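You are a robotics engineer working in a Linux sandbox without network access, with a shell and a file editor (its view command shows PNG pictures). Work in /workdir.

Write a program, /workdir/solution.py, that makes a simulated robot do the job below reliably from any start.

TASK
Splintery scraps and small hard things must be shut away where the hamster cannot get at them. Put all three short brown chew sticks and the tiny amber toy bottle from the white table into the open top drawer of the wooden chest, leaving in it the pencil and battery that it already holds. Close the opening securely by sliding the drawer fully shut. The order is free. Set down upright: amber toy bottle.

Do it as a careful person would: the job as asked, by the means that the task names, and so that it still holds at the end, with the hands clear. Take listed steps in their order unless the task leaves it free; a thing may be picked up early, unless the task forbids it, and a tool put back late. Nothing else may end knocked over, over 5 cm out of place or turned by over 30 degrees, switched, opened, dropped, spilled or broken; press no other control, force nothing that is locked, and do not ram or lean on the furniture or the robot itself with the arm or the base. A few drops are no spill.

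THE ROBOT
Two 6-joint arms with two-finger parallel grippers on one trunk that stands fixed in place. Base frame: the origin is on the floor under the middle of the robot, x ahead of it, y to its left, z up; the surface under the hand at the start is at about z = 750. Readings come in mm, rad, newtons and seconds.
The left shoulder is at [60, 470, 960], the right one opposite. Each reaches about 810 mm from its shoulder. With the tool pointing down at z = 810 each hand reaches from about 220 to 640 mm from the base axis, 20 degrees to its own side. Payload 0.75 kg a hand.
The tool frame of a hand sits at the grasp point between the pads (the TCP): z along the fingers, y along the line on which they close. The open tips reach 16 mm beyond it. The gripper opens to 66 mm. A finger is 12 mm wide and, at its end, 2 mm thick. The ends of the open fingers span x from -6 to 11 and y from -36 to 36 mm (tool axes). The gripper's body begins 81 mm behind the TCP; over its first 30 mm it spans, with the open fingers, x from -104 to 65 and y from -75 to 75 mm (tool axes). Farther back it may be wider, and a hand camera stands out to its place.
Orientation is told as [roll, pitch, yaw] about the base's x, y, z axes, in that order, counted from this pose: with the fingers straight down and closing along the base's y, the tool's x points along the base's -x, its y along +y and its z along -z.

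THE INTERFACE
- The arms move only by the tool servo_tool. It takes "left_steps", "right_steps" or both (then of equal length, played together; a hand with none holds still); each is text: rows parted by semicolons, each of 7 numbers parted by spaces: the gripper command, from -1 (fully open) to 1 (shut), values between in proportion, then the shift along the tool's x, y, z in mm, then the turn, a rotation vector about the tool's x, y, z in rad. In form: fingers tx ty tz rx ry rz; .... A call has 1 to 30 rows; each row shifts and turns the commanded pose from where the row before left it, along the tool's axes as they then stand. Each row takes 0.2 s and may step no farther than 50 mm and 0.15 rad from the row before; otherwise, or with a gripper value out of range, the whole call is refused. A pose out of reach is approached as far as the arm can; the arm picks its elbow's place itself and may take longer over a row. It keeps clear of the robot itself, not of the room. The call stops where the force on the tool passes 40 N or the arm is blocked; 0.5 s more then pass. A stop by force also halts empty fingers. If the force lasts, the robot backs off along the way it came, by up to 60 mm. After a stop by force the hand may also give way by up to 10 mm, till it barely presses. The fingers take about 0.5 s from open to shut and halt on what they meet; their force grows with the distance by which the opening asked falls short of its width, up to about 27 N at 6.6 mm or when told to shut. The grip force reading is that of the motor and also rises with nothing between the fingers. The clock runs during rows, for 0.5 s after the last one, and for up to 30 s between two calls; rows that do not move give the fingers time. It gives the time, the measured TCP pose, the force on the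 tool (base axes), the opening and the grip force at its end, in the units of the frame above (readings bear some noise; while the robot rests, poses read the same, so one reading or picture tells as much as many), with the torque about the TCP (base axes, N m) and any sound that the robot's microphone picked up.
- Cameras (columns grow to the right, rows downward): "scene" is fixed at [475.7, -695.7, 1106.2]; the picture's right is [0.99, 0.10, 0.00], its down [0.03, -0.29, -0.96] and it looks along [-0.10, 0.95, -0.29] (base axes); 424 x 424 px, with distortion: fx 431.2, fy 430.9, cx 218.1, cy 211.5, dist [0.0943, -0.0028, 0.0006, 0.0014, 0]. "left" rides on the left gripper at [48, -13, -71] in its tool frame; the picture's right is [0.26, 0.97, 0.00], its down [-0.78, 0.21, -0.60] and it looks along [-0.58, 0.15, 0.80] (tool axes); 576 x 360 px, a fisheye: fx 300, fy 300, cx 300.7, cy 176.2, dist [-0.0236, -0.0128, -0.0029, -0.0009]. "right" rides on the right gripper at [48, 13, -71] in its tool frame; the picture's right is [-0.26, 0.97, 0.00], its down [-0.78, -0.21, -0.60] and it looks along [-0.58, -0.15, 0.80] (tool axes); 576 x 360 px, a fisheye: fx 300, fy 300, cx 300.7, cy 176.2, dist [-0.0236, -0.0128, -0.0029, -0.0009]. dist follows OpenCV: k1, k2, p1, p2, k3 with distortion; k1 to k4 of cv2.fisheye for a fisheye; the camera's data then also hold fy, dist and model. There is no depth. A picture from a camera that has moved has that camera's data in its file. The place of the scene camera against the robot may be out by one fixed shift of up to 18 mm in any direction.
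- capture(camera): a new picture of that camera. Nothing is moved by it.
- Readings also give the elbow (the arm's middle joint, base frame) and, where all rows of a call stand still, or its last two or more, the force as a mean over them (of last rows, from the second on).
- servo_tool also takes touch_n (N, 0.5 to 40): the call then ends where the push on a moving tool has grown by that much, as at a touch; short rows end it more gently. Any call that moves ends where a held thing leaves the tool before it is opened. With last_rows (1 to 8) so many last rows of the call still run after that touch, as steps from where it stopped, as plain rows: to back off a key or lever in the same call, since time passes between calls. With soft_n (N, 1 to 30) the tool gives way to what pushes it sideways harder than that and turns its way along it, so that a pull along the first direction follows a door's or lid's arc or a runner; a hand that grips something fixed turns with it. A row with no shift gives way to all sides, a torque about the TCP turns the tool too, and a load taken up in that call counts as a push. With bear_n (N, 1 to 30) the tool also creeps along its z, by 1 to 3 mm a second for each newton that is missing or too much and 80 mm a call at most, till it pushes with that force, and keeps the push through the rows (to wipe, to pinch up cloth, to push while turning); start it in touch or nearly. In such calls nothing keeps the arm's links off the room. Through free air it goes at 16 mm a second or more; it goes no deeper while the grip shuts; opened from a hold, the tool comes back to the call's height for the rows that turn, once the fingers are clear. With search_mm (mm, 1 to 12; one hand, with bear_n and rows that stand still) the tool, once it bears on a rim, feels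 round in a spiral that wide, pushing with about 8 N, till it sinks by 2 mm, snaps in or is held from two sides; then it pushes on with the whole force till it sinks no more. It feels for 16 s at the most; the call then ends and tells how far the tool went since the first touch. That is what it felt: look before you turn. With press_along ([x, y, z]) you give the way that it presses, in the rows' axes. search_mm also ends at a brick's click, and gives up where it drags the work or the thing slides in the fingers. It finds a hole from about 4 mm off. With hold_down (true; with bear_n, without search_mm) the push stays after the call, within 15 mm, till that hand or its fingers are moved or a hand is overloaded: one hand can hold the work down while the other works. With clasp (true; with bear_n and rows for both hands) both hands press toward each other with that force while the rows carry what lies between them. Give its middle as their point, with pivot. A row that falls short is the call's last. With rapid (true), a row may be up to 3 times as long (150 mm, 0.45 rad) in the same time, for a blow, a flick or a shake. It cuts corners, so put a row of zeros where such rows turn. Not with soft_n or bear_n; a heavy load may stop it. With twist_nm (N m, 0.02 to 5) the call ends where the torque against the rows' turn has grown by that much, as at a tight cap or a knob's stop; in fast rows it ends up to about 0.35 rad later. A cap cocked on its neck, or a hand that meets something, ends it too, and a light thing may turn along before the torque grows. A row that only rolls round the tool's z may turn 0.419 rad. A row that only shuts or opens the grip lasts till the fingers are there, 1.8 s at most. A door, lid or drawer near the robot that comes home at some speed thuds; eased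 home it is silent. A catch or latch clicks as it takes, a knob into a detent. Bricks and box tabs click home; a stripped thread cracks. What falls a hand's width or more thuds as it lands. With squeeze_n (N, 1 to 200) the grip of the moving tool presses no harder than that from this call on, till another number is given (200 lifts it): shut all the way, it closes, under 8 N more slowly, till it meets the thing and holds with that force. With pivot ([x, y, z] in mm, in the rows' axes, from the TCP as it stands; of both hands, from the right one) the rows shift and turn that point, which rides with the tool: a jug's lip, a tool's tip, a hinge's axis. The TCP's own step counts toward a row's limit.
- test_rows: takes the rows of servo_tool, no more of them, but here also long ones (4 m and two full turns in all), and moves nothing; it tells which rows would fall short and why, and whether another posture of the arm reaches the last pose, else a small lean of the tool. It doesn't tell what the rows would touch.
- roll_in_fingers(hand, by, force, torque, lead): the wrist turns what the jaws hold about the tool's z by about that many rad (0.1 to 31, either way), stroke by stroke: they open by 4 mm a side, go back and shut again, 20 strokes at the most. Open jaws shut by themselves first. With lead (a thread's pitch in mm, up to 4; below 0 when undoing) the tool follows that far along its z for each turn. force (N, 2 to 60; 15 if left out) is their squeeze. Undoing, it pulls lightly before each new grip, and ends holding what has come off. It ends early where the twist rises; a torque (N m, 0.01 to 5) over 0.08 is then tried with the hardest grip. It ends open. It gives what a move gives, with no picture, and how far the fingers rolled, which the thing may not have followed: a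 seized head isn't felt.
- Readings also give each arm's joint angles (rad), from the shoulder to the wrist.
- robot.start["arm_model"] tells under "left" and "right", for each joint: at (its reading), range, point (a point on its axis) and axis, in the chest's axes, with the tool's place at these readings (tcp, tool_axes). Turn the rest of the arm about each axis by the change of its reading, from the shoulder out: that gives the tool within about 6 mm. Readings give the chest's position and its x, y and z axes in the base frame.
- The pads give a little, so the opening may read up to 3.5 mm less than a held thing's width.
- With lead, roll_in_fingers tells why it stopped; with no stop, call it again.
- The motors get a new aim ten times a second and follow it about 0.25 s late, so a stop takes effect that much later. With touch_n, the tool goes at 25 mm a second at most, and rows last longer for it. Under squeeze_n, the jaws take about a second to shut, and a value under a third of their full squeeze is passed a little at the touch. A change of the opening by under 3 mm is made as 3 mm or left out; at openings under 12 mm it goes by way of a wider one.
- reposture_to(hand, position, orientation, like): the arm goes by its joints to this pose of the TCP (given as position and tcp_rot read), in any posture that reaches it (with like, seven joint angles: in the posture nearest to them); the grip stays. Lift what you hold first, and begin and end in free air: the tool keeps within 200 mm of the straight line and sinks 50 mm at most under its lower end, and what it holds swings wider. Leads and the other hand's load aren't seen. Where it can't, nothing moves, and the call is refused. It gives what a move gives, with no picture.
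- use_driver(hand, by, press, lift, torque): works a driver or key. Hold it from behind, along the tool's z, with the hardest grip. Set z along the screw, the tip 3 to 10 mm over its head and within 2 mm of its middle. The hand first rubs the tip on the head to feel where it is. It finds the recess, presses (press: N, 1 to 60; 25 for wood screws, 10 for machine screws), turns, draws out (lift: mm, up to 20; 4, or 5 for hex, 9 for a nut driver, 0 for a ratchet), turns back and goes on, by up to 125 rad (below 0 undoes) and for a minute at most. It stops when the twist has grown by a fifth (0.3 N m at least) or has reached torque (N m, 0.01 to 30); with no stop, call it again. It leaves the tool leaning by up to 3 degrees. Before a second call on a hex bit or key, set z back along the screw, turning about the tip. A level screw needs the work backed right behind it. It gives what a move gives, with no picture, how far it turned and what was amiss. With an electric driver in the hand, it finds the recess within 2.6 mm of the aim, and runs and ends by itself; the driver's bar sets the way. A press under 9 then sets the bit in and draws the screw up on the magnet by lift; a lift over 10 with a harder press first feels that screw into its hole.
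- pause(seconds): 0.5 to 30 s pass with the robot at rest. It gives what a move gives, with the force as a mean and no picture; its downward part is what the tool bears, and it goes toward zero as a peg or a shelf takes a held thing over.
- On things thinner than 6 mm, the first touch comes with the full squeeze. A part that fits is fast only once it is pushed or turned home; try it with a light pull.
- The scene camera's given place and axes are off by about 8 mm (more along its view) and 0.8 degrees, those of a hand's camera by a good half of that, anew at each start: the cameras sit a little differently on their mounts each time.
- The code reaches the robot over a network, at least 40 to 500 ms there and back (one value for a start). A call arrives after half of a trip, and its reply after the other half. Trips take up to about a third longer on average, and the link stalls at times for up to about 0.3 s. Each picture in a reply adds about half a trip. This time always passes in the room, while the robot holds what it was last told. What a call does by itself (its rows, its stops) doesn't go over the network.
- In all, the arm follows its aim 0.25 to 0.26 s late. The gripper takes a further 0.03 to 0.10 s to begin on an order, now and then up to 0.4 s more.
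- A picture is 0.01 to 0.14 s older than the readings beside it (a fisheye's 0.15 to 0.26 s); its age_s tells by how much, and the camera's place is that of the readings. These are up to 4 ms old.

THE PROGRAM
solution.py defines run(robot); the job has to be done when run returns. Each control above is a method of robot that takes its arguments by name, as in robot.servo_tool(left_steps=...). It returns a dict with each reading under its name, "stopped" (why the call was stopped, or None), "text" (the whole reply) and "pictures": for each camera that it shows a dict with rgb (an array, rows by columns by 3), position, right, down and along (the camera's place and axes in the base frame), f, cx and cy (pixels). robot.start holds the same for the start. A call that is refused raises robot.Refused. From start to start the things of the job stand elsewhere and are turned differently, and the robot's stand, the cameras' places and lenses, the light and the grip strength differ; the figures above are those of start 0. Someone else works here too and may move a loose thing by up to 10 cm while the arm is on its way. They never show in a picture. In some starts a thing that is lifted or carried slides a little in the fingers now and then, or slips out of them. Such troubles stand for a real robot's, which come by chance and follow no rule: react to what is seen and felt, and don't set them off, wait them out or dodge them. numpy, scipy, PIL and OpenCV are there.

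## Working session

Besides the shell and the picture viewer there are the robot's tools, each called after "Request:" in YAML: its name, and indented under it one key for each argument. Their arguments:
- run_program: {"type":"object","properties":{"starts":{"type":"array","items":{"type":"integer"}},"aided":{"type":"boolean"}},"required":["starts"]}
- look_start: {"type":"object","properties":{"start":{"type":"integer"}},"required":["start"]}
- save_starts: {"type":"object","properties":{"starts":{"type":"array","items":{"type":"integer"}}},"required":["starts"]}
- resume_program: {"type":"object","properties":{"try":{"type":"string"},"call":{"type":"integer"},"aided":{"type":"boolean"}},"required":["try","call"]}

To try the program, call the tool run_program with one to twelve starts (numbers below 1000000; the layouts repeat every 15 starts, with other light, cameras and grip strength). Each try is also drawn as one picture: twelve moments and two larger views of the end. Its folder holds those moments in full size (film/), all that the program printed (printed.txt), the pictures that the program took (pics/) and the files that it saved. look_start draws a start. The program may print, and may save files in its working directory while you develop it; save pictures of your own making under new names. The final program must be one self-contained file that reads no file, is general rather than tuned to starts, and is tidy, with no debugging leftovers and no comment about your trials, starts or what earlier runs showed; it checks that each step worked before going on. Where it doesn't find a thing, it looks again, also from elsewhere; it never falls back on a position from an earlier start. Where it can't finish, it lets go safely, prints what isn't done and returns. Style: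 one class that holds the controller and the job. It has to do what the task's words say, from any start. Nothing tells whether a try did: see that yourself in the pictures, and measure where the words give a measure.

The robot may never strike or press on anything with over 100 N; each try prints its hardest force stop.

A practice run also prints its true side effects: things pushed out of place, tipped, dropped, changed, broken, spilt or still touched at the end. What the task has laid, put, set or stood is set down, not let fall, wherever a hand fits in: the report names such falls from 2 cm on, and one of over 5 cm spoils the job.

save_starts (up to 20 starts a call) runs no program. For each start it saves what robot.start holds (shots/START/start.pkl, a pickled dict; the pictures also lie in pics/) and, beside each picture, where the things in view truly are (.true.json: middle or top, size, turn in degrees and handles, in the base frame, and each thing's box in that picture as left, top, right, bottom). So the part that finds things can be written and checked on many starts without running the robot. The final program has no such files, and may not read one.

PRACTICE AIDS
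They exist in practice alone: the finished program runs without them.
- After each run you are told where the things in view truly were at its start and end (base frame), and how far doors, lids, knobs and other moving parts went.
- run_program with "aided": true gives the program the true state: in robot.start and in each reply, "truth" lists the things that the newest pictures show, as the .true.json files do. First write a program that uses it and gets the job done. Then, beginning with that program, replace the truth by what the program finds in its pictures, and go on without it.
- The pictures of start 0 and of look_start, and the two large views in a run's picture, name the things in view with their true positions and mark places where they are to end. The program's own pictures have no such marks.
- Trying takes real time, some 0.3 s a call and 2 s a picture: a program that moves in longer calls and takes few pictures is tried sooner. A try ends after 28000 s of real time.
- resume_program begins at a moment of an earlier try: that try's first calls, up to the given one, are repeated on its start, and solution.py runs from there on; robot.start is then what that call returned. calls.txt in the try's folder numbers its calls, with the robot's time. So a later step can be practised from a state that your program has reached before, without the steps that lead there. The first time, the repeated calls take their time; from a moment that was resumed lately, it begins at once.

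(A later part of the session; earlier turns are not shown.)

```bash
cd /workdir && ls && ls runs && cat tools/core0.py && cat exp.py
```

```text
exp.py
pics
runs
shots
solution.py
start0
tools
view
002_start0
003_start0
003_start6
003_start7
006_start7
007_start11
import pickle
from types import SimpleNamespace
import numpy as np
from scipy.spatial.transform import Rotation
np.set_printoptions(precision=1,suppress=True,linewidth=200)
def say(*a):
    with open('say.txt','a') as f: print(*a,file=f)
HANDS=('left','right')
DOWN=np.diag([-1.,1.,-1.])
FLANGE=np.array([[0,0,1.],[0,1,0],[-1,0,0]])
FRICTION_LEAD=np.array([[-3,-14,-12,-4,-8,-7],[3,22,7,4,8,7]])/1000
def rotation(v): return Rotation.from_rotvec(v).as_matrix()
def about(axis,a): return rotation(np.multiply.outer(a,np.eye(3)[axis]))
def axes_of(pose):
    pose=np.asarray(pose,float)
    return rotation(np.stack([pose[...,5],-pose[...,4],0*pose[...,3]],-1))@about(2,pose[...,3])@DOWN
def pose_of(p,axes):
    z=axes[...,2]; lean=z[...,:2]/np.sinc(np.arccos(np.clip(-z[...,2:],-1,1))/np.pi)
    pose=np.concatenate([p,0*p[...,:1],lean],-1)
    rest=np.swapaxes(axes_of(pose),-1,-2)@axes
    pose[...,3]=np.arctan2(rest[...,0,1],rest[...,0,0])
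    return pose
class Job:
    def __init__(self,robot):
        self.robot=robot; self.state=robot.start; self.arms={}; self.log=[('start',robot.start,None)]
        for hand in HANDS:
            m=robot.start['arm_model'][hand]; pts=np.array([m['point'][1],m['point'][3],m['point'][5],m['tcp']])
            self.arms[hand]=SimpleNamespace(shoulder=pts[0]+robot.start['chest position'],links=np.linalg.norm(np.diff(pts,axis=0),axis=1),
                offsets=np.zeros(6),lead=FRICTION_LEAD.copy(),grip=-1.,command=self.reading(hand))
    def reading(self,hand):
        return pose_of(np.array(self.state[hand+'_position']),Rotation.from_euler('xyz',self.state[hand+'_tcp_rot']).as_matrix()@DOWN)
    def joints(self,hand,pose):
        arm=self.arms[hand]; a,b,c=arm.links; axes=axes_of(pose)
        x,y,z=(pose[...,:3]-c*axes[...,2]-arm.shoulder).T
        d=np.sqrt(x*x+y*y+z*z); bend=np.arccos(np.clip((d*d-a*a-b*b)/(2*a*b),-1,1))
        heading=np.arctan2(y,x); rise=np.arctan2(z,np.hypot(x,y))+np.arctan2(b*np.sin(bend),a+b*np.cos(bend))
        fore=about(2,heading)@about(1,bend-rise)
        m=np.swapaxes(fore,-1,-2)@axes@FLANGE.T
        return np.stack([heading,rise,bend,np.arctan2(m[...,1,0],-m[...,2,0]),np.arccos(np.clip(m[...,0,0],-1,1)),np.arctan2(m[...,0,1],m[...,0,2])],-1)
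    def tool(self,hand,q):
        arm=self.arms[hand]; a,b,c=arm.links
        upper=about(2,q[...,0])@about(1,-q[...,1]); fore=upper@about(1,q[...,2])
        axes=fore@about(0,q[...,3])@about(1,q[...,4])@about(0,q[...,5])@FLANGE
        return arm.shoulder+a*upper[...,0]+b*fore[...,0]+c*axes[...,2],axes
    def pose(self,hand): return pose_of(*self.tool(hand,self.joints(hand,self.reading(hand))+self.arms[hand].offsets))
    def move(self,hand,goal,speed=150,rest=1,**options):
        arm=self.arms[hand]; goal=np.array(goal,float); here=self.pose(hand)
        span=max(np.linalg.norm((goal-here)[:3]),200*np.linalg.norm((goal-here)[3:]),1e-6)
        before,q=self.joints(hand,np.array([goal+(here-goal)*min(1,10/span),goal]))-arm.offsets
        old=self.joints(hand,self.reading(hand)); way=(q>before).astype(int); k=np.arange(6)
        lead=np.where(abs(q-old)<.0015,self.joints(hand,arm.command)-q,arm.lead[way,k])
        command=pose_of(*self.tool(hand,q+lead))
        d=command-arm.command; n=int(np.ceil(max(np.linalg.norm(d[:3]),220*np.linalg.norm(d[3:]),1e-3)/(.2*speed)))
        path=arm.command+np.linspace(0,1,n+1)[:,None]*d; axes=axes_of(path); back=np.swapaxes(axes[:-1],1,2)
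        rows=np.c_[np.full(n,arm.grip),np.einsum('nij,nj->ni',back,np.diff(path[:,:3],axis=0)),Rotation.from_matrix(back@axes[1:]).as_rotvec()]
        rows=np.vstack([rows]+[[arm.grip,0,0,0,0,0,0]]*rest)
        arm.command=command
        for i in range(0,len(rows),30):
            self.state=self.robot.servo_tool(**{hand+'_steps':';'.join(' '.join('%.5f'%v for v in r) for r in rows[i:i+30])},**options)
            if self.state['stopped']:
                say('STOP',self.state['stopped']); arm.command=self.reading(hand); break
        new=self.joints(hand,self.reading(hand))
        if not self.state['stopped']:
            m=(new-old)*(2*way-1)>.004; seen=q+lead-new
            m&=abs(seen-FRICTION_LEAD[way,k])<.015
            arm.lead[way[m],k[m]]+=.6*(seen-arm.lead[way,k])[m]
        e=self.pose(hand)-goal
        say(hand,self.state['time'],goal[:3],np.degrees(goal[3:]),'err',e[:3],np.degrees(e[3:]),'jerr',(1000*(new-q)).round(),'F',self.state[hand+'_ft_force'],[v for k_,v in self.state.items() if 'short' in k_ or 'sound' in k_])
        self.log.append(('go',{k_:v for k_,v in self.state.items() if k_ not in('text',)},(hand,goal,command)))
    def grip(self,hand,opening,**o):
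        a=self.arms[hand]; a.grip=1-opening/33
        self.state=self.robot.servo_tool(**{hand+'_steps':'%.3f 0 0 0 0 0 0'%a.grip},**o)
    def cap(self,c):
        r=self.robot.capture(camera=c); self.log.append(('cap',r,(c,self.state))); return r
    def ok(self,hand,pose):
        q=self.joints(hand,pose); return (q[...,2]>.28)&(q[...,4]>.25)&(q[...,4]<2.05)&(abs(q[...,5])<2.6)
    def view(self,hand,target,rng,dyaw):
        arm=self.arms[hand]; d=np.array(target[:2])-arm.shoulder[:2]; psi=np.arctan2(d[1],d[0])
        for t in np.radians(np.arange(0,50,3)):
            pose=np.array([0,0,0,psi+np.radians(dyaw),t*np.cos(psi),t*np.sin(psi)])
            pose[:3]=target-axes_of(pose)@(np.array([48,0,-71])+rng*np.array([-.37,0,.93]))
            pose[2]=max(pose[2],target[2]+90)
            if self.ok(hand,pose): return pose
        return pose
def run(robot):
    j=Job(robot); T=robot.start['truth']
    D=np.array([t for t in T if t['name'].endswith('inside')][0]['top'])
    th=[t for t in T if t['name'] in('chew stick','amber toy bottle')]
    P=np.array([t['centre'] for t in th]); c=P.mean(0)
    j.move('right',[330,-420,1020,0,0,0])
    for tg,rng,dy in((D+[-60,0,0],330,0),(D+[-80,0,0],270,45),(D+[-80,20,0],240,-35),(c,330,0)):
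        j.move('left',j.view('left',tg,rng,dy),rest=2); j.cap('left')
    j.move('left',[330,450,1020,0,0,0])
    for tg,rng,dy in((c,330,40),(c,280,-35),(c,230,5)):
        j.move('right',j.view('right',tg,rng,dy),rest=2); j.cap('right')
    j.cap('scene')
    h='right'
    if D[1]>400:
        j.move('right',[330,-420,1020,0,0,0]); h='left'
    for t in sorted(th,key=lambda t:t['name'])[:3]:
        p=np.array(t['centre']); d=p[:2]-j.arms[h].shoulder[:2]; psi=np.arctan2(d[1],d[0])
        yaw=psi if 'bottle' in t['name'] else psi+(np.radians(t['yaw'])-psi+np.pi/2)%np.pi-np.pi/2
        for a in np.radians(np.arange(0,40,2)):
            pose=np.array([p[0],p[1],766,yaw,a*np.cos(psi),a*np.sin(psi)])
            if j.ok(h,pose): break
        pose[:3]=[p[0],p[1],750]-16*axes_of(pose)[:,2]
        j.move(h,pose+[0,0,170,0,0,0])
        for z in((110,50,25) if p[1]-D[1]<-330 or p[0]<D[0]-330 else (130,90)):
            j.move(h,pose+[0,0,z,0,0,0],rest=2,speed=100); j.cap(h)
        j.move(h,pose+[0,0,170,0,0,0])
    if h=='right': j.move('right',[330,-420,1020,0,0,0])
    h='left'; x0=D[0]-208; y=D[1]+(100 if D[1]<400 else -100)
    def push(x):
        r=np.hypot(x-60,y-470); t=np.radians(np.interp(r,[380,700],[10,45])); psi=np.arctan2(y-470,x-60)
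        pose=np.array([0,0,0,0,t*np.cos(psi),t*np.sin(psi)]); pose[:3]=[x,y,815]-16*axes_of(pose)[:,2]; return pose
    j.move(h,j.pose(h)*[1,1,0,1,1,1]+[0,0,1000,0,0,0]); j.move(h,push(x0-45)+[0,0,150,0,0,0]); j.grip(h,0); j.move(h,push(x0-45)); j.cap(h)
    for x in list(range(-10,310,40))+list(range(310,366,8)):
        j.move(h,push(x0+x),speed=30)
        say('   drawer',x,[t['now'] for t in j.state['truth'] if t['name'].endswith('drawer')])
        if j.state['stopped']: break
    j.cap(h); j.cap('scene')
    j.move(h,push(x0+260),speed=60); j.move(h,push(x0+260)+[0,0,120,0,0,0]); j.grip(h,66); j.cap(h)
    pickle.dump(j.log,open('log.pkl','wb'))
```

```bash
cd /workdir && cat tools/geo.py && cat tools/fit0.py && cat tools/montage.py
```

```text
import numpy as np, cv2, pickle, json
from scipy.spatial.transform import Rotation as Rot
R0=np.diag([-1.,1,-1])
def tool_R(rpy): return Rot.from_euler('xyz',rpy).as_matrix()@R0
def camR(p): return np.array([p['right'],p['down'],p['along']]).T
def proj_c(p,Pc):
    Pc=np.atleast_2d(Pc).astype(float)
    d=p['dist']
    if p['model']=='fisheye':
        r=np.hypot(Pc[:,0],Pc[:,1]); th=np.arctan2(r,Pc[:,2])
        td=th*(1+d[0]*th**2+d[1]*th**4+d[2]*th**6+d[3]*th**8)
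        s=td/np.maximum(r,1e-9)
        return np.c_[p['f']*Pc[:,0]*s+p['cx'],p['fy']*Pc[:,1]*s+p['cy']]
    K=np.array([[p['f'],0,p['cx']],[0,p['fy'],p['cy']],[0,0,1]])
    return cv2.projectPoints(Pc,np.zeros(3),np.zeros(3),K,np.array(d,float))[0][:,0]
def proj(p,P): return proj_c(p,(np.atleast_2d(P)-p['position'])@camR(p))
def ray_c(p,uv):
    uv=np.atleast_2d(uv).astype(float); d=p['dist']
    if p['model']=='fisheye':
        x=(uv[:,0]-p['cx'])/p['f']; y=(uv[:,1]-p['cy'])/p['fy']; td=np.hypot(x,y); th=td.copy()
        for _ in range(20): th=td/(1+d[0]*th**2+d[1]*th**4+d[2]*th**6+d[3]*th**8)
        s=np.sin(th)/np.maximum(td,1e-9)
        return np.c_[x*s,y*s,np.cos(th)]
    K=np.array([[p['f'],0,p['cx']],[0,p['fy'],p['cy']],[0,0,1]])
    n=cv2.undistortPoints(uv[:,None],K,np.array(d,float))[:,0]
    v=np.c_[n,np.ones(len(n))]; return v/np.linalg.norm(v,axis=1,keepdims=True)
def ray(p,uv): return ray_c(p,uv)@camR(p).T
def hit(p,uv,z,ax=2):
    r=ray(p,uv); return p['position']+r*((z-p['position'][ax])/r[:,ax])[:,None]
def load(s): return pickle.load(open(f'/workdir/shots/{s}/start.pkl','rb'))
def truth(s,c): return json.load(open(f'/workdir/shots/{s}/pics/000_{c}.true.json'))['things']
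from scipy.optimize import least_squares
import itertools
def corners(t):
    s=np.array(t['size'])/2; c=np.array(list(itertools.product((-1,1),repeat=3)))*s
    cen=np.array(t['centre'],float); cen[2]=np.mean(t['foot_top_z'])
    return cen+c@Rot.from_euler('z',t['yaw'],degrees=True).as_matrix().T
def true_cam(p,things):
    T=[t for t in things if 'box' in t and 'size' in t and len(t['size'])==3 and t.get('tilt',0)<3 and max(t['size'])<200]
    C=[corners(t) for t in T]; R=camR(p)
    def res(x):
        Rr=Rot.from_rotvec(x[3:]).as_matrix()@R; r=[]
        for t,c in zip(T,C):
            uv=proj_c(p,(c-p['position']-x[:3])@Rr)
            r+=list(np.r_[uv.min(0),uv.max(0)]-t['box'])
        return np.r_[r,x[:3]/50]
    o=least_squares(res,np.zeros(6),loss='soft_l1',f_scale=.7,x_scale=[1,1,1,.003,.003,.003])
    return p['position']+o.x[:3],Rot.from_rotvec(o.x[3:]).as_matrix()@R,o.fun[:-3],len(T)
class Kin:
    def __init__(s,start,h):
        m=start['arm_model'][h]; k=[i for i,a in enumerate(m['axis']) if np.any(a)]; s.k=k
        s.at=np.array(m['at'])[k]; s.pt=np.array(m['point'])[k]+start['chest position']; s.ax=np.array(m['axis'])[k]; s.ax/=np.linalg.norm(s.ax,axis=1,keepdims=True)
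        s.p=np.array(m['tcp'])+start['chest position']; s.R=Rot.from_matrix(np.array(m['tool_axes']).T).as_matrix()
    def fk(s,q,jac=False):
        R=np.eye(3); t=np.zeros(3); A=[];P=[]
        for a,p,d in zip(s.ax,s.pt,q-s.at):
            A.append(R@a);P.append(R@p+t)
            r=Rot.from_rotvec(a*d).as_matrix(); t=R@(p-r@p)+t; R=R@r
        p=R@s.p+t
        if jac: A=np.array(A); return p,R@s.R,np.vstack([np.cross(A,p-np.array(P)).T,A.T])
        return p,R@s.R
    def ik(s,p,R,q):
        q=q.copy()
        for _ in range(20):
            a,b,J=s.fk(q,True); e=np.r_[p-a,Rot.from_matrix(R@b.T).as_rotvec()]
            q+=np.linalg.solve(J,e)
        return q
import sys; sys.path.insert(0,'/workdir/tools')
from seg0 import *
np.set_printoptions(precision=1,suppress=True,linewidth=200)
def gather(p,things):
    im,c,n,lab,st,cen=blobs(p['rgb']); obs=[]
    for t in things:
        if not any(k in t['name'] for k in('stick','bottle')) or t['tilt']>3: continue
        M=model(t); uv=proj(p,M); area=cv2.contourArea(cv2.convexHull(uv.astype(np.float32)))
        best=None
        for i in range(1,n):
            d=np.linalg.norm(cen[i]-uv.mean(0))
            if d<45 and 0.55<st[i,4]/area<1.4 and (best is None or d<best[0]): best=(d,i)
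        if best is None: continue
        i=best[1]; x,y,w,h=st[i,:4]
        if x<3 or y<3 or x+w>573 or y+h>357: continue
        con,lo=contour(im,lab,i)
        if lo<45: continue
        s=(con@DIR.T).max(0); m=(uv@DIR.T).max(0)
        if np.abs((s[:12]+s[12:])-(m[:12]+m[12:])).max()>0.15*(m[:12]+m[12:]).max()+2: continue
        obs.append((M,s))
    return obs
for run in sys.argv[1:]:
    L=pickle.load(open(f'runs/{run}/log.pkl','rb'))
    for hand in('right','left'):
        K=Kin(L[0][1],hand); V=[]
        for k,r,e in L:
            if k!='cap' or e[0]!=hand: continue
            h,last=e; p=r['pictures'][h]; o=gather(p,r['truth'])
            t=np.array(last[h+'_position']); Rt=tool_R(last[h+'_tcp_rot'])
            if o: V.append((p,o,np.array(last[h+'_joint angles'])[K.k],t,Rt))
        if len(V)<3: continue
        for mode in('twist','joint','both'):
            def res(x):
                out=[]
                for p,obs,q,t,Rt in V:
                    J=K.fk(q,True)[2]; d=np.zeros(6)
                    if mode!='twist': d+=J@x[:6]
                    if mode!='joint': d+=x[6:12]
                    dR=Rot.from_rotvec(d[3:]).as_matrix()
                    pos=t+d[:3]+dR@(p['position']-t+Rt@x[12:15]); R=dR@Rot.from_rotvec(Rt@x[15:18]).as_matrix()@camR(p)
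                    out+=[((proj_c(p,(M-pos)@R)@DIR.T).max(0)-s+x[18])*.3 for M,s in obs]
                return np.concatenate(out+[x[:6]/.08,x[6:9]/10,x[9:12]/.08,x[12:15]/4,x[15:18]/.008])
            o=least_squares(res,np.zeros(19),loss='soft_l1',f_scale=.5,x_scale=[.003]*6+[1]*3+[.003]*3+[1]*3+[.003]*3+[1]); x=o.x
            f=o.fun[:-18]/.3
            print(run,hand,mode,len(V),'cost %.1f med %.2f'%(o.cost,np.median(abs(f))),'dq',np.degrees(x[:6]),'t',x[6:9],'w',np.degrees(x[9:12]),'cam',x[12:15],np.degrees(x[15:18]))
import sys, numpy as np
from PIL import Image, ImageDraw
out=sys.argv[1]; cols=int(sys.argv[2]); k=float(sys.argv[3]); fs=sys.argv[4:]
ims=[]
for f in fs:
    im=Image.open(f).convert('RGB'); im=im.resize((int(im.width*k),int(im.height*k)),Image.BICUBIC)
    ImageDraw.Draw(im).text((4,2),'/'.join(f.split('/')[-3:]).replace('/pics','').replace('.png',''),fill=(255,0,0)); ims.append(im)
w=max(i.width for i in ims); h=max(i.height for i in ims)
sh=Image.new('RGB',(w*cols,h*((len(ims)+cols-1)//cols)))
for i,im in enumerate(ims): sh.paste(im,(i%cols*w,i//cols*h))
sh.save(out)
```

Request:
run_program:
  starts: [0,5,8,9,12]
  aided: true

```text
start 0: the program ran to its end; ended at 106 s after 63 calls; force stops 1, the hardest at 40 N; side effects: none; picture: runs/008_start0/film.png
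truly, at the start (base frame, mm): chew stick middle [430.0, -114.0, 755.0], turned 6.0 degrees; top right craft chest drawer inside top [623.0, 256.0, 790.0], turned -90.0 degrees; chew stick middle [577.0, -101.0, 755.0], turned 4.0 degrees; chew stick middle [567.0, -25.0, 755.0], turned 152.0 degrees; amber toy bottle middle [483.0, -168.0, 766.0], turned -9.0 degrees; top right craft chest drawer middle [569.0, 256.0, 805.0], slid to 340.0 (shut 0.0, open 343.0); pencil middle [594.0, 259.0, 794.0], turned -73.0 degrees; aa battery middle [695.0, 244.0, 797.0], turned -70.0 degrees; feed bowl middle [610.0, -260.0, 767.0], turned -90.0 degrees; teaspoon middle [630.0, -170.0, 757.0], turned 5.0 degrees; bamboo feeding tongs middle [621.0, -340.0, 754.0], turned -90.0 degrees; tongs arm middle [622.0, -329.0, 754.0], turned to -0.0 degrees (shut 0.0, open 8.0)
truly, at the end (base frame, mm): chew stick middle [430.0, -114.0, 755.0], turned 6.0 degrees; chew stick middle [577.0, -101.0, 755.0], turned 4.0 degrees; chew stick middle [567.0, -25.0, 755.0], turned 152.0 degrees; amber toy bottle middle [483.0, -168.0, 766.0], turned -9.0 degrees; top right craft chest drawer middle [881.0, 256.0, 805.0], slid to 27.2 (shut 0.0, open 343.0); pencil middle [907.0, 259.0, 794.0], turned -73.0 degrees; desk lamp middle [951.0, 360.0, 1128.0], turned -65.0 degrees; apple piece middle [573.0, -403.0, 767.0], turned 72.0 degrees; carrot cube middle [577.0, -482.0, 767.0], turned 73.0 degrees; food pellet middle [575.0, -530.0, 768.0], turned -87.0 degrees; second right craft chest drawer middle [908.0, 256.0, 681.0], slid to 0.0 (shut 0.0, open 343.0); apple piece middle [608.0, -462.0, 767.0], turned -84.0 degrees; bamboo feeding tongs middle [621.0, -340.0, 754.0], turned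 -90.0 degrees; food pellet middle [616.0, -507.0, 768.0], turned -34.0 degrees; wooden board middle [615.0, -470.0, 756.0], turned -88.0 degrees; cardboard offcut middle [950.0, 630.0, 910.0], turned -80.0 degrees
truly, parts that move: top right craft chest drawer slides from 0 (shut) to 343 (open) mm: 340 at the start, 27.2 to 340 on the way, 27.2 at the end; tongs arm turns from 0 (shut) to 8 (open) degrees: -0 at the start, -0 to -0 on the way, -0 at the end; kitchen scale tare button slides from 0 (shut) to 2 (open) mm: -0 at the start, -0 to -0 on the way, -0 at the end; second right craft chest drawer slides from 0 (shut) to 343 (open) mm: 0 at the start, 0 to 0 on the way, 0 at the end; third right craft chest drawer slides from 0 (shut) to 343 (open) mm: 0 at the start, 0 to 0 on the way, 0 at the end; top left craft chest drawer slides from 0 (shut) to 343 (open) mm: 0 at the start, 0 to 0 on the way, 0 at the end; second left craft chest drawer slides from 0 (shut) to 343 (open) mm: 0 at the start, 0 to 0 on the way, 0 at the end

start 5: the program ran to its end; ended at 106 s after 65 calls; force stops 1, the hardest at 40 N; side effects: none; picture: runs/008_start5/film.png
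truly, at the start (base frame, mm): chew stick middle [266.0, -300.0, 755.0], turned 78.0 degrees; top right craft chest drawer inside top [473.0, 56.0, 790.0], turned -90.0 degrees; chew stick middle [377.0, -275.0, 755.0], turned -121.0 degrees; chew stick middle [595.0, -282.0, 755.0], turned 175.0 degrees; amber toy bottle middle [336.0, -389.0, 766.0], turned 80.0 degrees; top right craft chest drawer middle [419.0, 56.0, 805.0], slid to 340.0 (shut 0.0, open 343.0); pencil middle [444.0, 59.0, 794.0], turned -73.0 degrees; aa battery middle [545.0, 44.0, 797.0], turned -70.0 degrees; feed bowl middle [460.0, -460.0, 767.0], turned -90.0 degrees; teaspoon middle [480.0, -370.0, 757.0], turned 5.0 degrees; bamboo feeding tongs middle [471.0, -540.0, 754.0], turned -90.0 degrees; tongs arm middle [472.0, -529.0, 754.0], turned to -0.0 degrees (shut 0.0, open 8.0); kitchen scale tare button middle [574.0, -455.0, 769.0], slid to -0.0 (shut 0.0, open 2.0); apple piece middle [423.0, -603.0, 767.0], turned 72.0 degrees; pumpkin seed middle [421.0, -638.0, 763.0], turned -54.0 degrees; kitchen scale middle [660.0, -400.0, 759.0], turned -90.0 degrees
truly, at the end (base frame, mm): chew stick middle [266.0, -300.0, 755.0], turned 78.0 degrees; chew stick middle [377.0, -275.0, 755.0], turned -121.0 degrees; chew stick middle [595.0, -282.0, 755.0], turned 175.0 degrees; amber toy bottle middle [336.0, -389.0, 766.0], turned 80.0 degrees; top right craft chest drawer middle [735.0, 56.0, 805.0], slid to 23.8 (shut 0.0, open 343.0); feed bowl middle [460.0, -460.0, 767.0], turned -90.0 degrees; bamboo feeding tongs middle [471.0, -540.0, 754.0], turned -90.0 degrees; teaspoon middle [480.0, -370.0, 757.0], turned 5.0 degrees; tongs arm middle [472.0, -529.0, 754.0], turned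 to -0.0 degrees (shut 0.0, open 8.0); desk lamp middle [801.0, 160.0, 1128.0], turned -65.0 degrees; apple piece middle [423.0, -603.0, 767.0], turned 72.0 degrees; pumpkin seed middle [421.0, -638.0, 763.0], turned -54.0 degrees; kitchen scale tare button middle [574.0, -455.0, 769.0], slid to -0.0 (shut 0.0, open 2.0); desk lamp switch middle [886.0, 148.0, 922.0], slid to -0.0 (shut 0.0, open 2.0); second right craft chest drawer middle [758.0, 56.0, 681.0], slid to 0.0 (shut 0.0, open 343.0); carrot cube middle [427.0, -682.0, 767.0], turned 73.0 degrees
truly, parts that move: top right craft chest drawer slides from 0 (shut) to 343 (open) mm: 340 at the start, 23.8 to 340 on the way, 23.8 at the end; tongs arm turns from 0 (shut) to 8 (open) degrees: -0 at the start, -0 to -0 on the way, -0 at the end; kitchen scale tare button slides from 0 (shut) to 2 (open) mm: -0 at the start, -0 to -0 on the way, -0 at the end; second right craft chest drawer slides from 0 (shut) to 343 (open) mm: 0 at the start, 0 to 0 on the way, 0 at the end; third right craft chest drawer slides from 0 (shut) to 343 (open) mm: 0 at the start, 0 to 0 on the way, 0 at the end; top left craft chest drawer slides from 0 (shut) to 343 (open) mm: 0 at the start, 0 to 0 on the way, 0 at the end; desk lamp switch slides from 0 (shut) to 2 (open) mm: -0 at the start, -0 to -0 on the way, -0 at the end

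start 8: the program ran to its end; ended at 95 s after 67 calls; force stops 1, the hardest at 40 N; side effects: none; picture: runs/008_start8/film.png
truly, at the start (base frame, mm): chew stick middle [446.0, -236.0, 755.0], turned -91.0 degrees; top right craft chest drawer inside top [523.0, 106.0, 790.0], turned -90.0 degrees; chew stick middle [342.0, -301.0, 755.0], turned -58.0 degrees; chew stick middle [621.0, -196.0, 755.0], turned -44.0 degrees; amber toy bottle middle [439.0, -309.0, 766.0], turned 80.0 degrees; top right craft chest drawer middle [469.0, 106.0, 805.0], slid to 340.0 (shut 0.0, open 343.0); pencil middle [494.0, 109.0, 794.0], turned -73.0 degrees; feed bowl middle [510.0, -410.0, 767.0], turned -90.0 degrees; aa battery middle [595.0, 94.0, 797.0], turned -70.0 degrees; teaspoon middle [530.0, -320.0, 757.0], turned 5.0 degrees; bamboo feeding tongs middle [521.0, -490.0, 754.0], turned -90.0 degrees; tongs arm middle [522.0, -479.0, 754.0], turned to -0.0 degrees (shut 0.0, open 8.0); kitchen scale tare button middle [624.0, -405.0, 769.0], slid to -0.0 (shut 0.0, open 2.0); pumpkin seed middle [470.0, -588.0, 763.0], turned -54.0 degrees; carrot cube middle [477.0, -632.0, 767.0], turned 73.0 degrees; wooden board middle [515.0, -620.0, 756.0], turned -88.0 degrees
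truly, at the end (base frame, mm): chew stick middle [446.0, -236.0, 755.0], turned -91.0 degrees; chew stick middle [342.0, -301.0, 755.0], turned -58.0 degrees; chew stick middle [621.0, -196.0, 755.0], turned -44.0 degrees; amber toy bottle middle [439.0, -309.0, 766.0], turned 80.0 degrees; top right craft chest drawer middle [809.0, 106.0, 805.0], slid to 0.0 (shut 0.0, open 343.0); feed bowl middle [510.0, -410.0, 767.0], turned -90.0 degrees; apple piece middle [473.0, -553.0, 767.0], turned 72.0 degrees; bamboo feeding tongs middle [521.0, -490.0, 754.0], turned -90.0 degrees; desk lamp middle [851.0, 210.0, 1128.0], turned -65.0 degrees; tongs arm middle [522.0, -479.0, 754.0], turned to -0.0 degrees (shut 0.0, open 8.0); pumpkin seed middle [523.0, -561.0, 763.0], turned -7.0 degrees; teaspoon middle [530.0, -320.0, 757.0], turned 5.0 degrees; apple piece middle [508.0, -612.0, 767.0], turned -84.0 degrees; desk lamp switch middle [936.0, 198.0, 922.0], slid to -0.0 (shut 0.0, open 2.0); second right craft chest drawer middle [808.0, 106.0, 681.0], slid to 0.0 (shut 0.0, open 343.0); carrot cube middle [556.0, -586.0, 768.0], turned -55.0 degrees
truly, parts that move: top right craft chest drawer slides from 0 (shut) to 343 (open) mm: 340 at the start, -0 to 340 on the way, 0 at the end; tongs arm turns from 0 (shut) to 8 (open) degrees: -0 at the start, -0 to -0 on the way, -0 at the end; kitchen scale tare button slides from 0 (shut) to 2 (open) mm: -0 at the start, -0 to -0 on the way, -0 at the end; second right craft chest drawer slides from 0 (shut) to 343 (open) mm: 0 at the start, 0 to 0 on the way, 0 at the end; third right craft chest drawer slides from 0 (shut) to 343 (open) mm: 0 at the start, 0 to 0 on the way, 0 at the end; top left craft chest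 drawer slides from 0 (shut) to 343 (open) mm: 0 at the start, 0 to 0 on the way, 0 at the end; desk lamp switch slides from 0 (shut) to 2 (open) mm: -0 at the start, -0 to -0 on the way, -0 at the end

start 9: the program ran to its end; ended at 95 s after 62 calls; force stops 1, the hardest at 40 N; side effects: none; picture: runs/008_start9/film.png
truly, at the start (base frame, mm): chew stick middle [306.0, 131.0, 755.0], turned 8.0 degrees; top right craft chest drawer inside top [623.0, 506.0, 790.0], turned -90.0 degrees; chew stick middle [479.0, 114.0, 755.0], turned 3.0 degrees; chew stick middle [536.0, 162.0, 755.0], turned -21.0 degrees; amber toy bottle middle [442.0, 35.0, 766.0], turned -116.0 degrees; top right craft chest drawer middle [569.0, 506.0, 805.0], slid to 340.0 (shut 0.0, open 343.0); feed bowl middle [610.0, -10.0, 767.0], turned -90.0 degrees; apple piece middle [573.0, -153.0, 767.0], turned 72.0 degrees; bamboo feeding tongs middle [621.0, -90.0, 754.0], turned -90.0 degrees; pencil middle [594.0, 509.0, 794.0], turned -73.0 degrees; tongs arm middle [622.0, -79.0, 754.0], turned to -0.0 degrees (shut 0.0, open 8.0); teaspoon middle [630.0, 80.0, 757.0], turned 5.0 degrees; carrot cube middle [577.0, -232.0, 767.0], turned 73.0 degrees; apple piece middle [608.0, -212.0, 767.0], turned -84.0 degrees; wooden board middle [615.0, -220.0, 756.0], turned -88.0 degrees
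truly, at the end (base frame, mm): chew stick middle [306.0, 131.0, 755.0], turned 8.0 degrees; chew stick middle [479.0, 114.0, 755.0], turned 3.0 degrees; chew stick middle [536.0, 162.0, 755.0], turned -21.0 degrees; amber toy bottle middle [442.0, 35.0, 766.0], turned -116.0 degrees; top right craft chest drawer middle [873.0, 506.0, 805.0], slid to 35.6 (shut 0.0, open 343.0); egg mini sushi middle [582.0, -436.0, 765.0], turned -105.0 degrees; carrot mini sushi middle [585.0, -404.0, 765.0], turned -56.0 degrees; mini sushi roll middle [582.0, -468.0, 765.0], turned -69.0 degrees; carrot cube middle [584.0, -503.0, 765.0], turned -93.0 degrees; second right craft chest drawer middle [908.0, 506.0, 681.0], slid to 0.0 (shut 0.0, open 343.0); teaspoon middle [630.0, 80.0, 757.0], turned 5.0 degrees; carrot mini sushi middle [610.0, -417.0, 765.0], turned -101.0 degrees; food pellet middle [575.0, -280.0, 768.0], turned -87.0 degrees; egg mini sushi middle [613.0, -449.0, 765.0], turned -96.0 degrees; mini sushi roll middle [612.0, -481.0, 765.0], turned -114.0 degrees; food tray middle [612.0, -458.0, 761.0], turned -90.0 degrees
truly, parts that move: top right craft chest drawer slides from 0 (shut) to 343 (open) mm: 340 at the start, 35.6 to 340 on the way, 35.6 at the end; tongs arm turns from 0 (shut) to 8 (open) degrees: -0 at the start, -0 to -0 on the way, -0 at the end; kitchen scale tare button slides from 0 (shut) to 2 (open) mm: -0 at the start, -0 to -0 on the way, -0 at the end; second right craft chest drawer slides from 0 (shut) to 343 (open) mm: 0 at the start, 0 to 0 on the way, 0 at the end; third right craft chest drawer slides from 0 (shut) to 343 (open) mm: 0 at the start, 0 to 0 on the way, 0 at the end

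start 12: the program ran to its end; ended at 91 s after 62 calls; force stops 1, the hardest at 40 N; side effects: none; picture: runs/008_start12/film.png
truly, at the start (base frame, mm): chew stick middle [259.0, -174.0, 755.0], turned -59.0 degrees; top right craft chest drawer inside top [573.0, 156.0, 790.0], turned -90.0 degrees; chew stick middle [465.0, -216.0, 755.0], turned -64.0 degrees; chew stick middle [600.0, -116.0, 755.0], turned -4.0 degrees; amber toy bottle middle [303.0, -122.0, 766.0], turned -55.0 degrees; top right craft chest drawer middle [519.0, 156.0, 805.0], slid to 340.0 (shut 0.0, open 343.0); teaspoon middle [580.0, -270.0, 757.0], turned 5.0 degrees; feed bowl middle [560.0, -360.0, 767.0], turned -90.0 degrees; pencil middle [544.0, 159.0, 794.0], turned -73.0 degrees; bamboo feeding tongs middle [571.0, -440.0, 754.0], turned -90.0 degrees; tongs arm middle [572.0, -429.0, 754.0], turned to -0.0 degrees (shut 0.0, open 8.0); kitchen scale tare button middle [674.0, -355.0, 769.0], slid to -0.0 (shut 0.0, open 2.0); apple piece middle [523.0, -503.0, 767.0], turned 72.0 degrees; aa battery middle [645.0, 144.0, 797.0], turned -70.0 degrees; pumpkin seed middle [573.0, -511.0, 763.0], turned -7.0 degrees; pumpkin seed middle [520.0, -538.0, 763.0], turned -54.0 degrees
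truly, at the end (base frame, mm): chew stick middle [259.0, -174.0, 755.0], turned -59.0 degrees; chew stick middle [465.0, -216.0, 755.0], turned -64.0 degrees; chew stick middle [600.0, -116.0, 755.0], turned -4.0 degrees; amber toy bottle middle [303.0, -122.0, 766.0], turned -55.0 degrees; top right craft chest drawer middle [859.0, 156.0, 805.0], slid to 0.2 (shut 0.0, open 343.0); desk lamp middle [901.0, 260.0, 1128.0], turned -65.0 degrees; apple piece middle [523.0, -503.0, 767.0], turned 72.0 degrees; bamboo feeding tongs middle [571.0, -440.0, 754.0], turned -90.0 degrees; feed bowl middle [560.0, -360.0, 767.0], turned -90.0 degrees; carrot cube middle [527.0, -582.0, 767.0], turned 73.0 degrees; tongs arm middle [572.0, -429.0, 754.0], turned to -0.0 degrees (shut 0.0, open 8.0); desk lamp switch middle [986.0, 248.0, 922.0], slid to -0.0 (shut 0.0, open 2.0); apple piece middle [558.0, -562.0, 767.0], turned -84.0 degrees; second right craft chest drawer middle [858.0, 156.0, 681.0], slid to 0.0 (shut 0.0, open 343.0); food pellet middle [525.0, -630.0, 768.0], turned -87.0 degrees; wooden board middle [565.0, -570.0, 756.0], turned -88.0 degrees
truly, parts that move: top right craft chest drawer slides from 0 (shut) to 343 (open) mm: 340 at the start, 0.2 to 340 on the way, 0.2 at the end; tongs arm turns from 0 (shut) to 8 (open) degrees: -0 at the start, -0 to -0 on the way, -0 at the end; kitchen scale tare button slides from 0 (shut) to 2 (open) mm: -0 at the start, -0 to -0 on the way, -0 at the end; second right craft chest drawer slides from 0 (shut) to 343 (open) mm: 0 at the start, 0 to 0 on the way, 0 at the end; third right craft chest drawer slides from 0 (shut) to 343 (open) mm: 0 at the start, 0 to 0 on the way, 0 at the end; top left craft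 chest drawer slides from 0 (shut) to 343 (open) mm: 0 at the start, 0 to 0 on the way, 0 at the end; second left craft chest drawer slides from 0 (shut) to 343 (open) mm: 0 at the start, 0 to 0 on the way, 0 at the end; desk lamp switch slides from 0 (shut) to 2 (open) mm: -0 at the start, -0 to -0 on the way, -0 at the end
```

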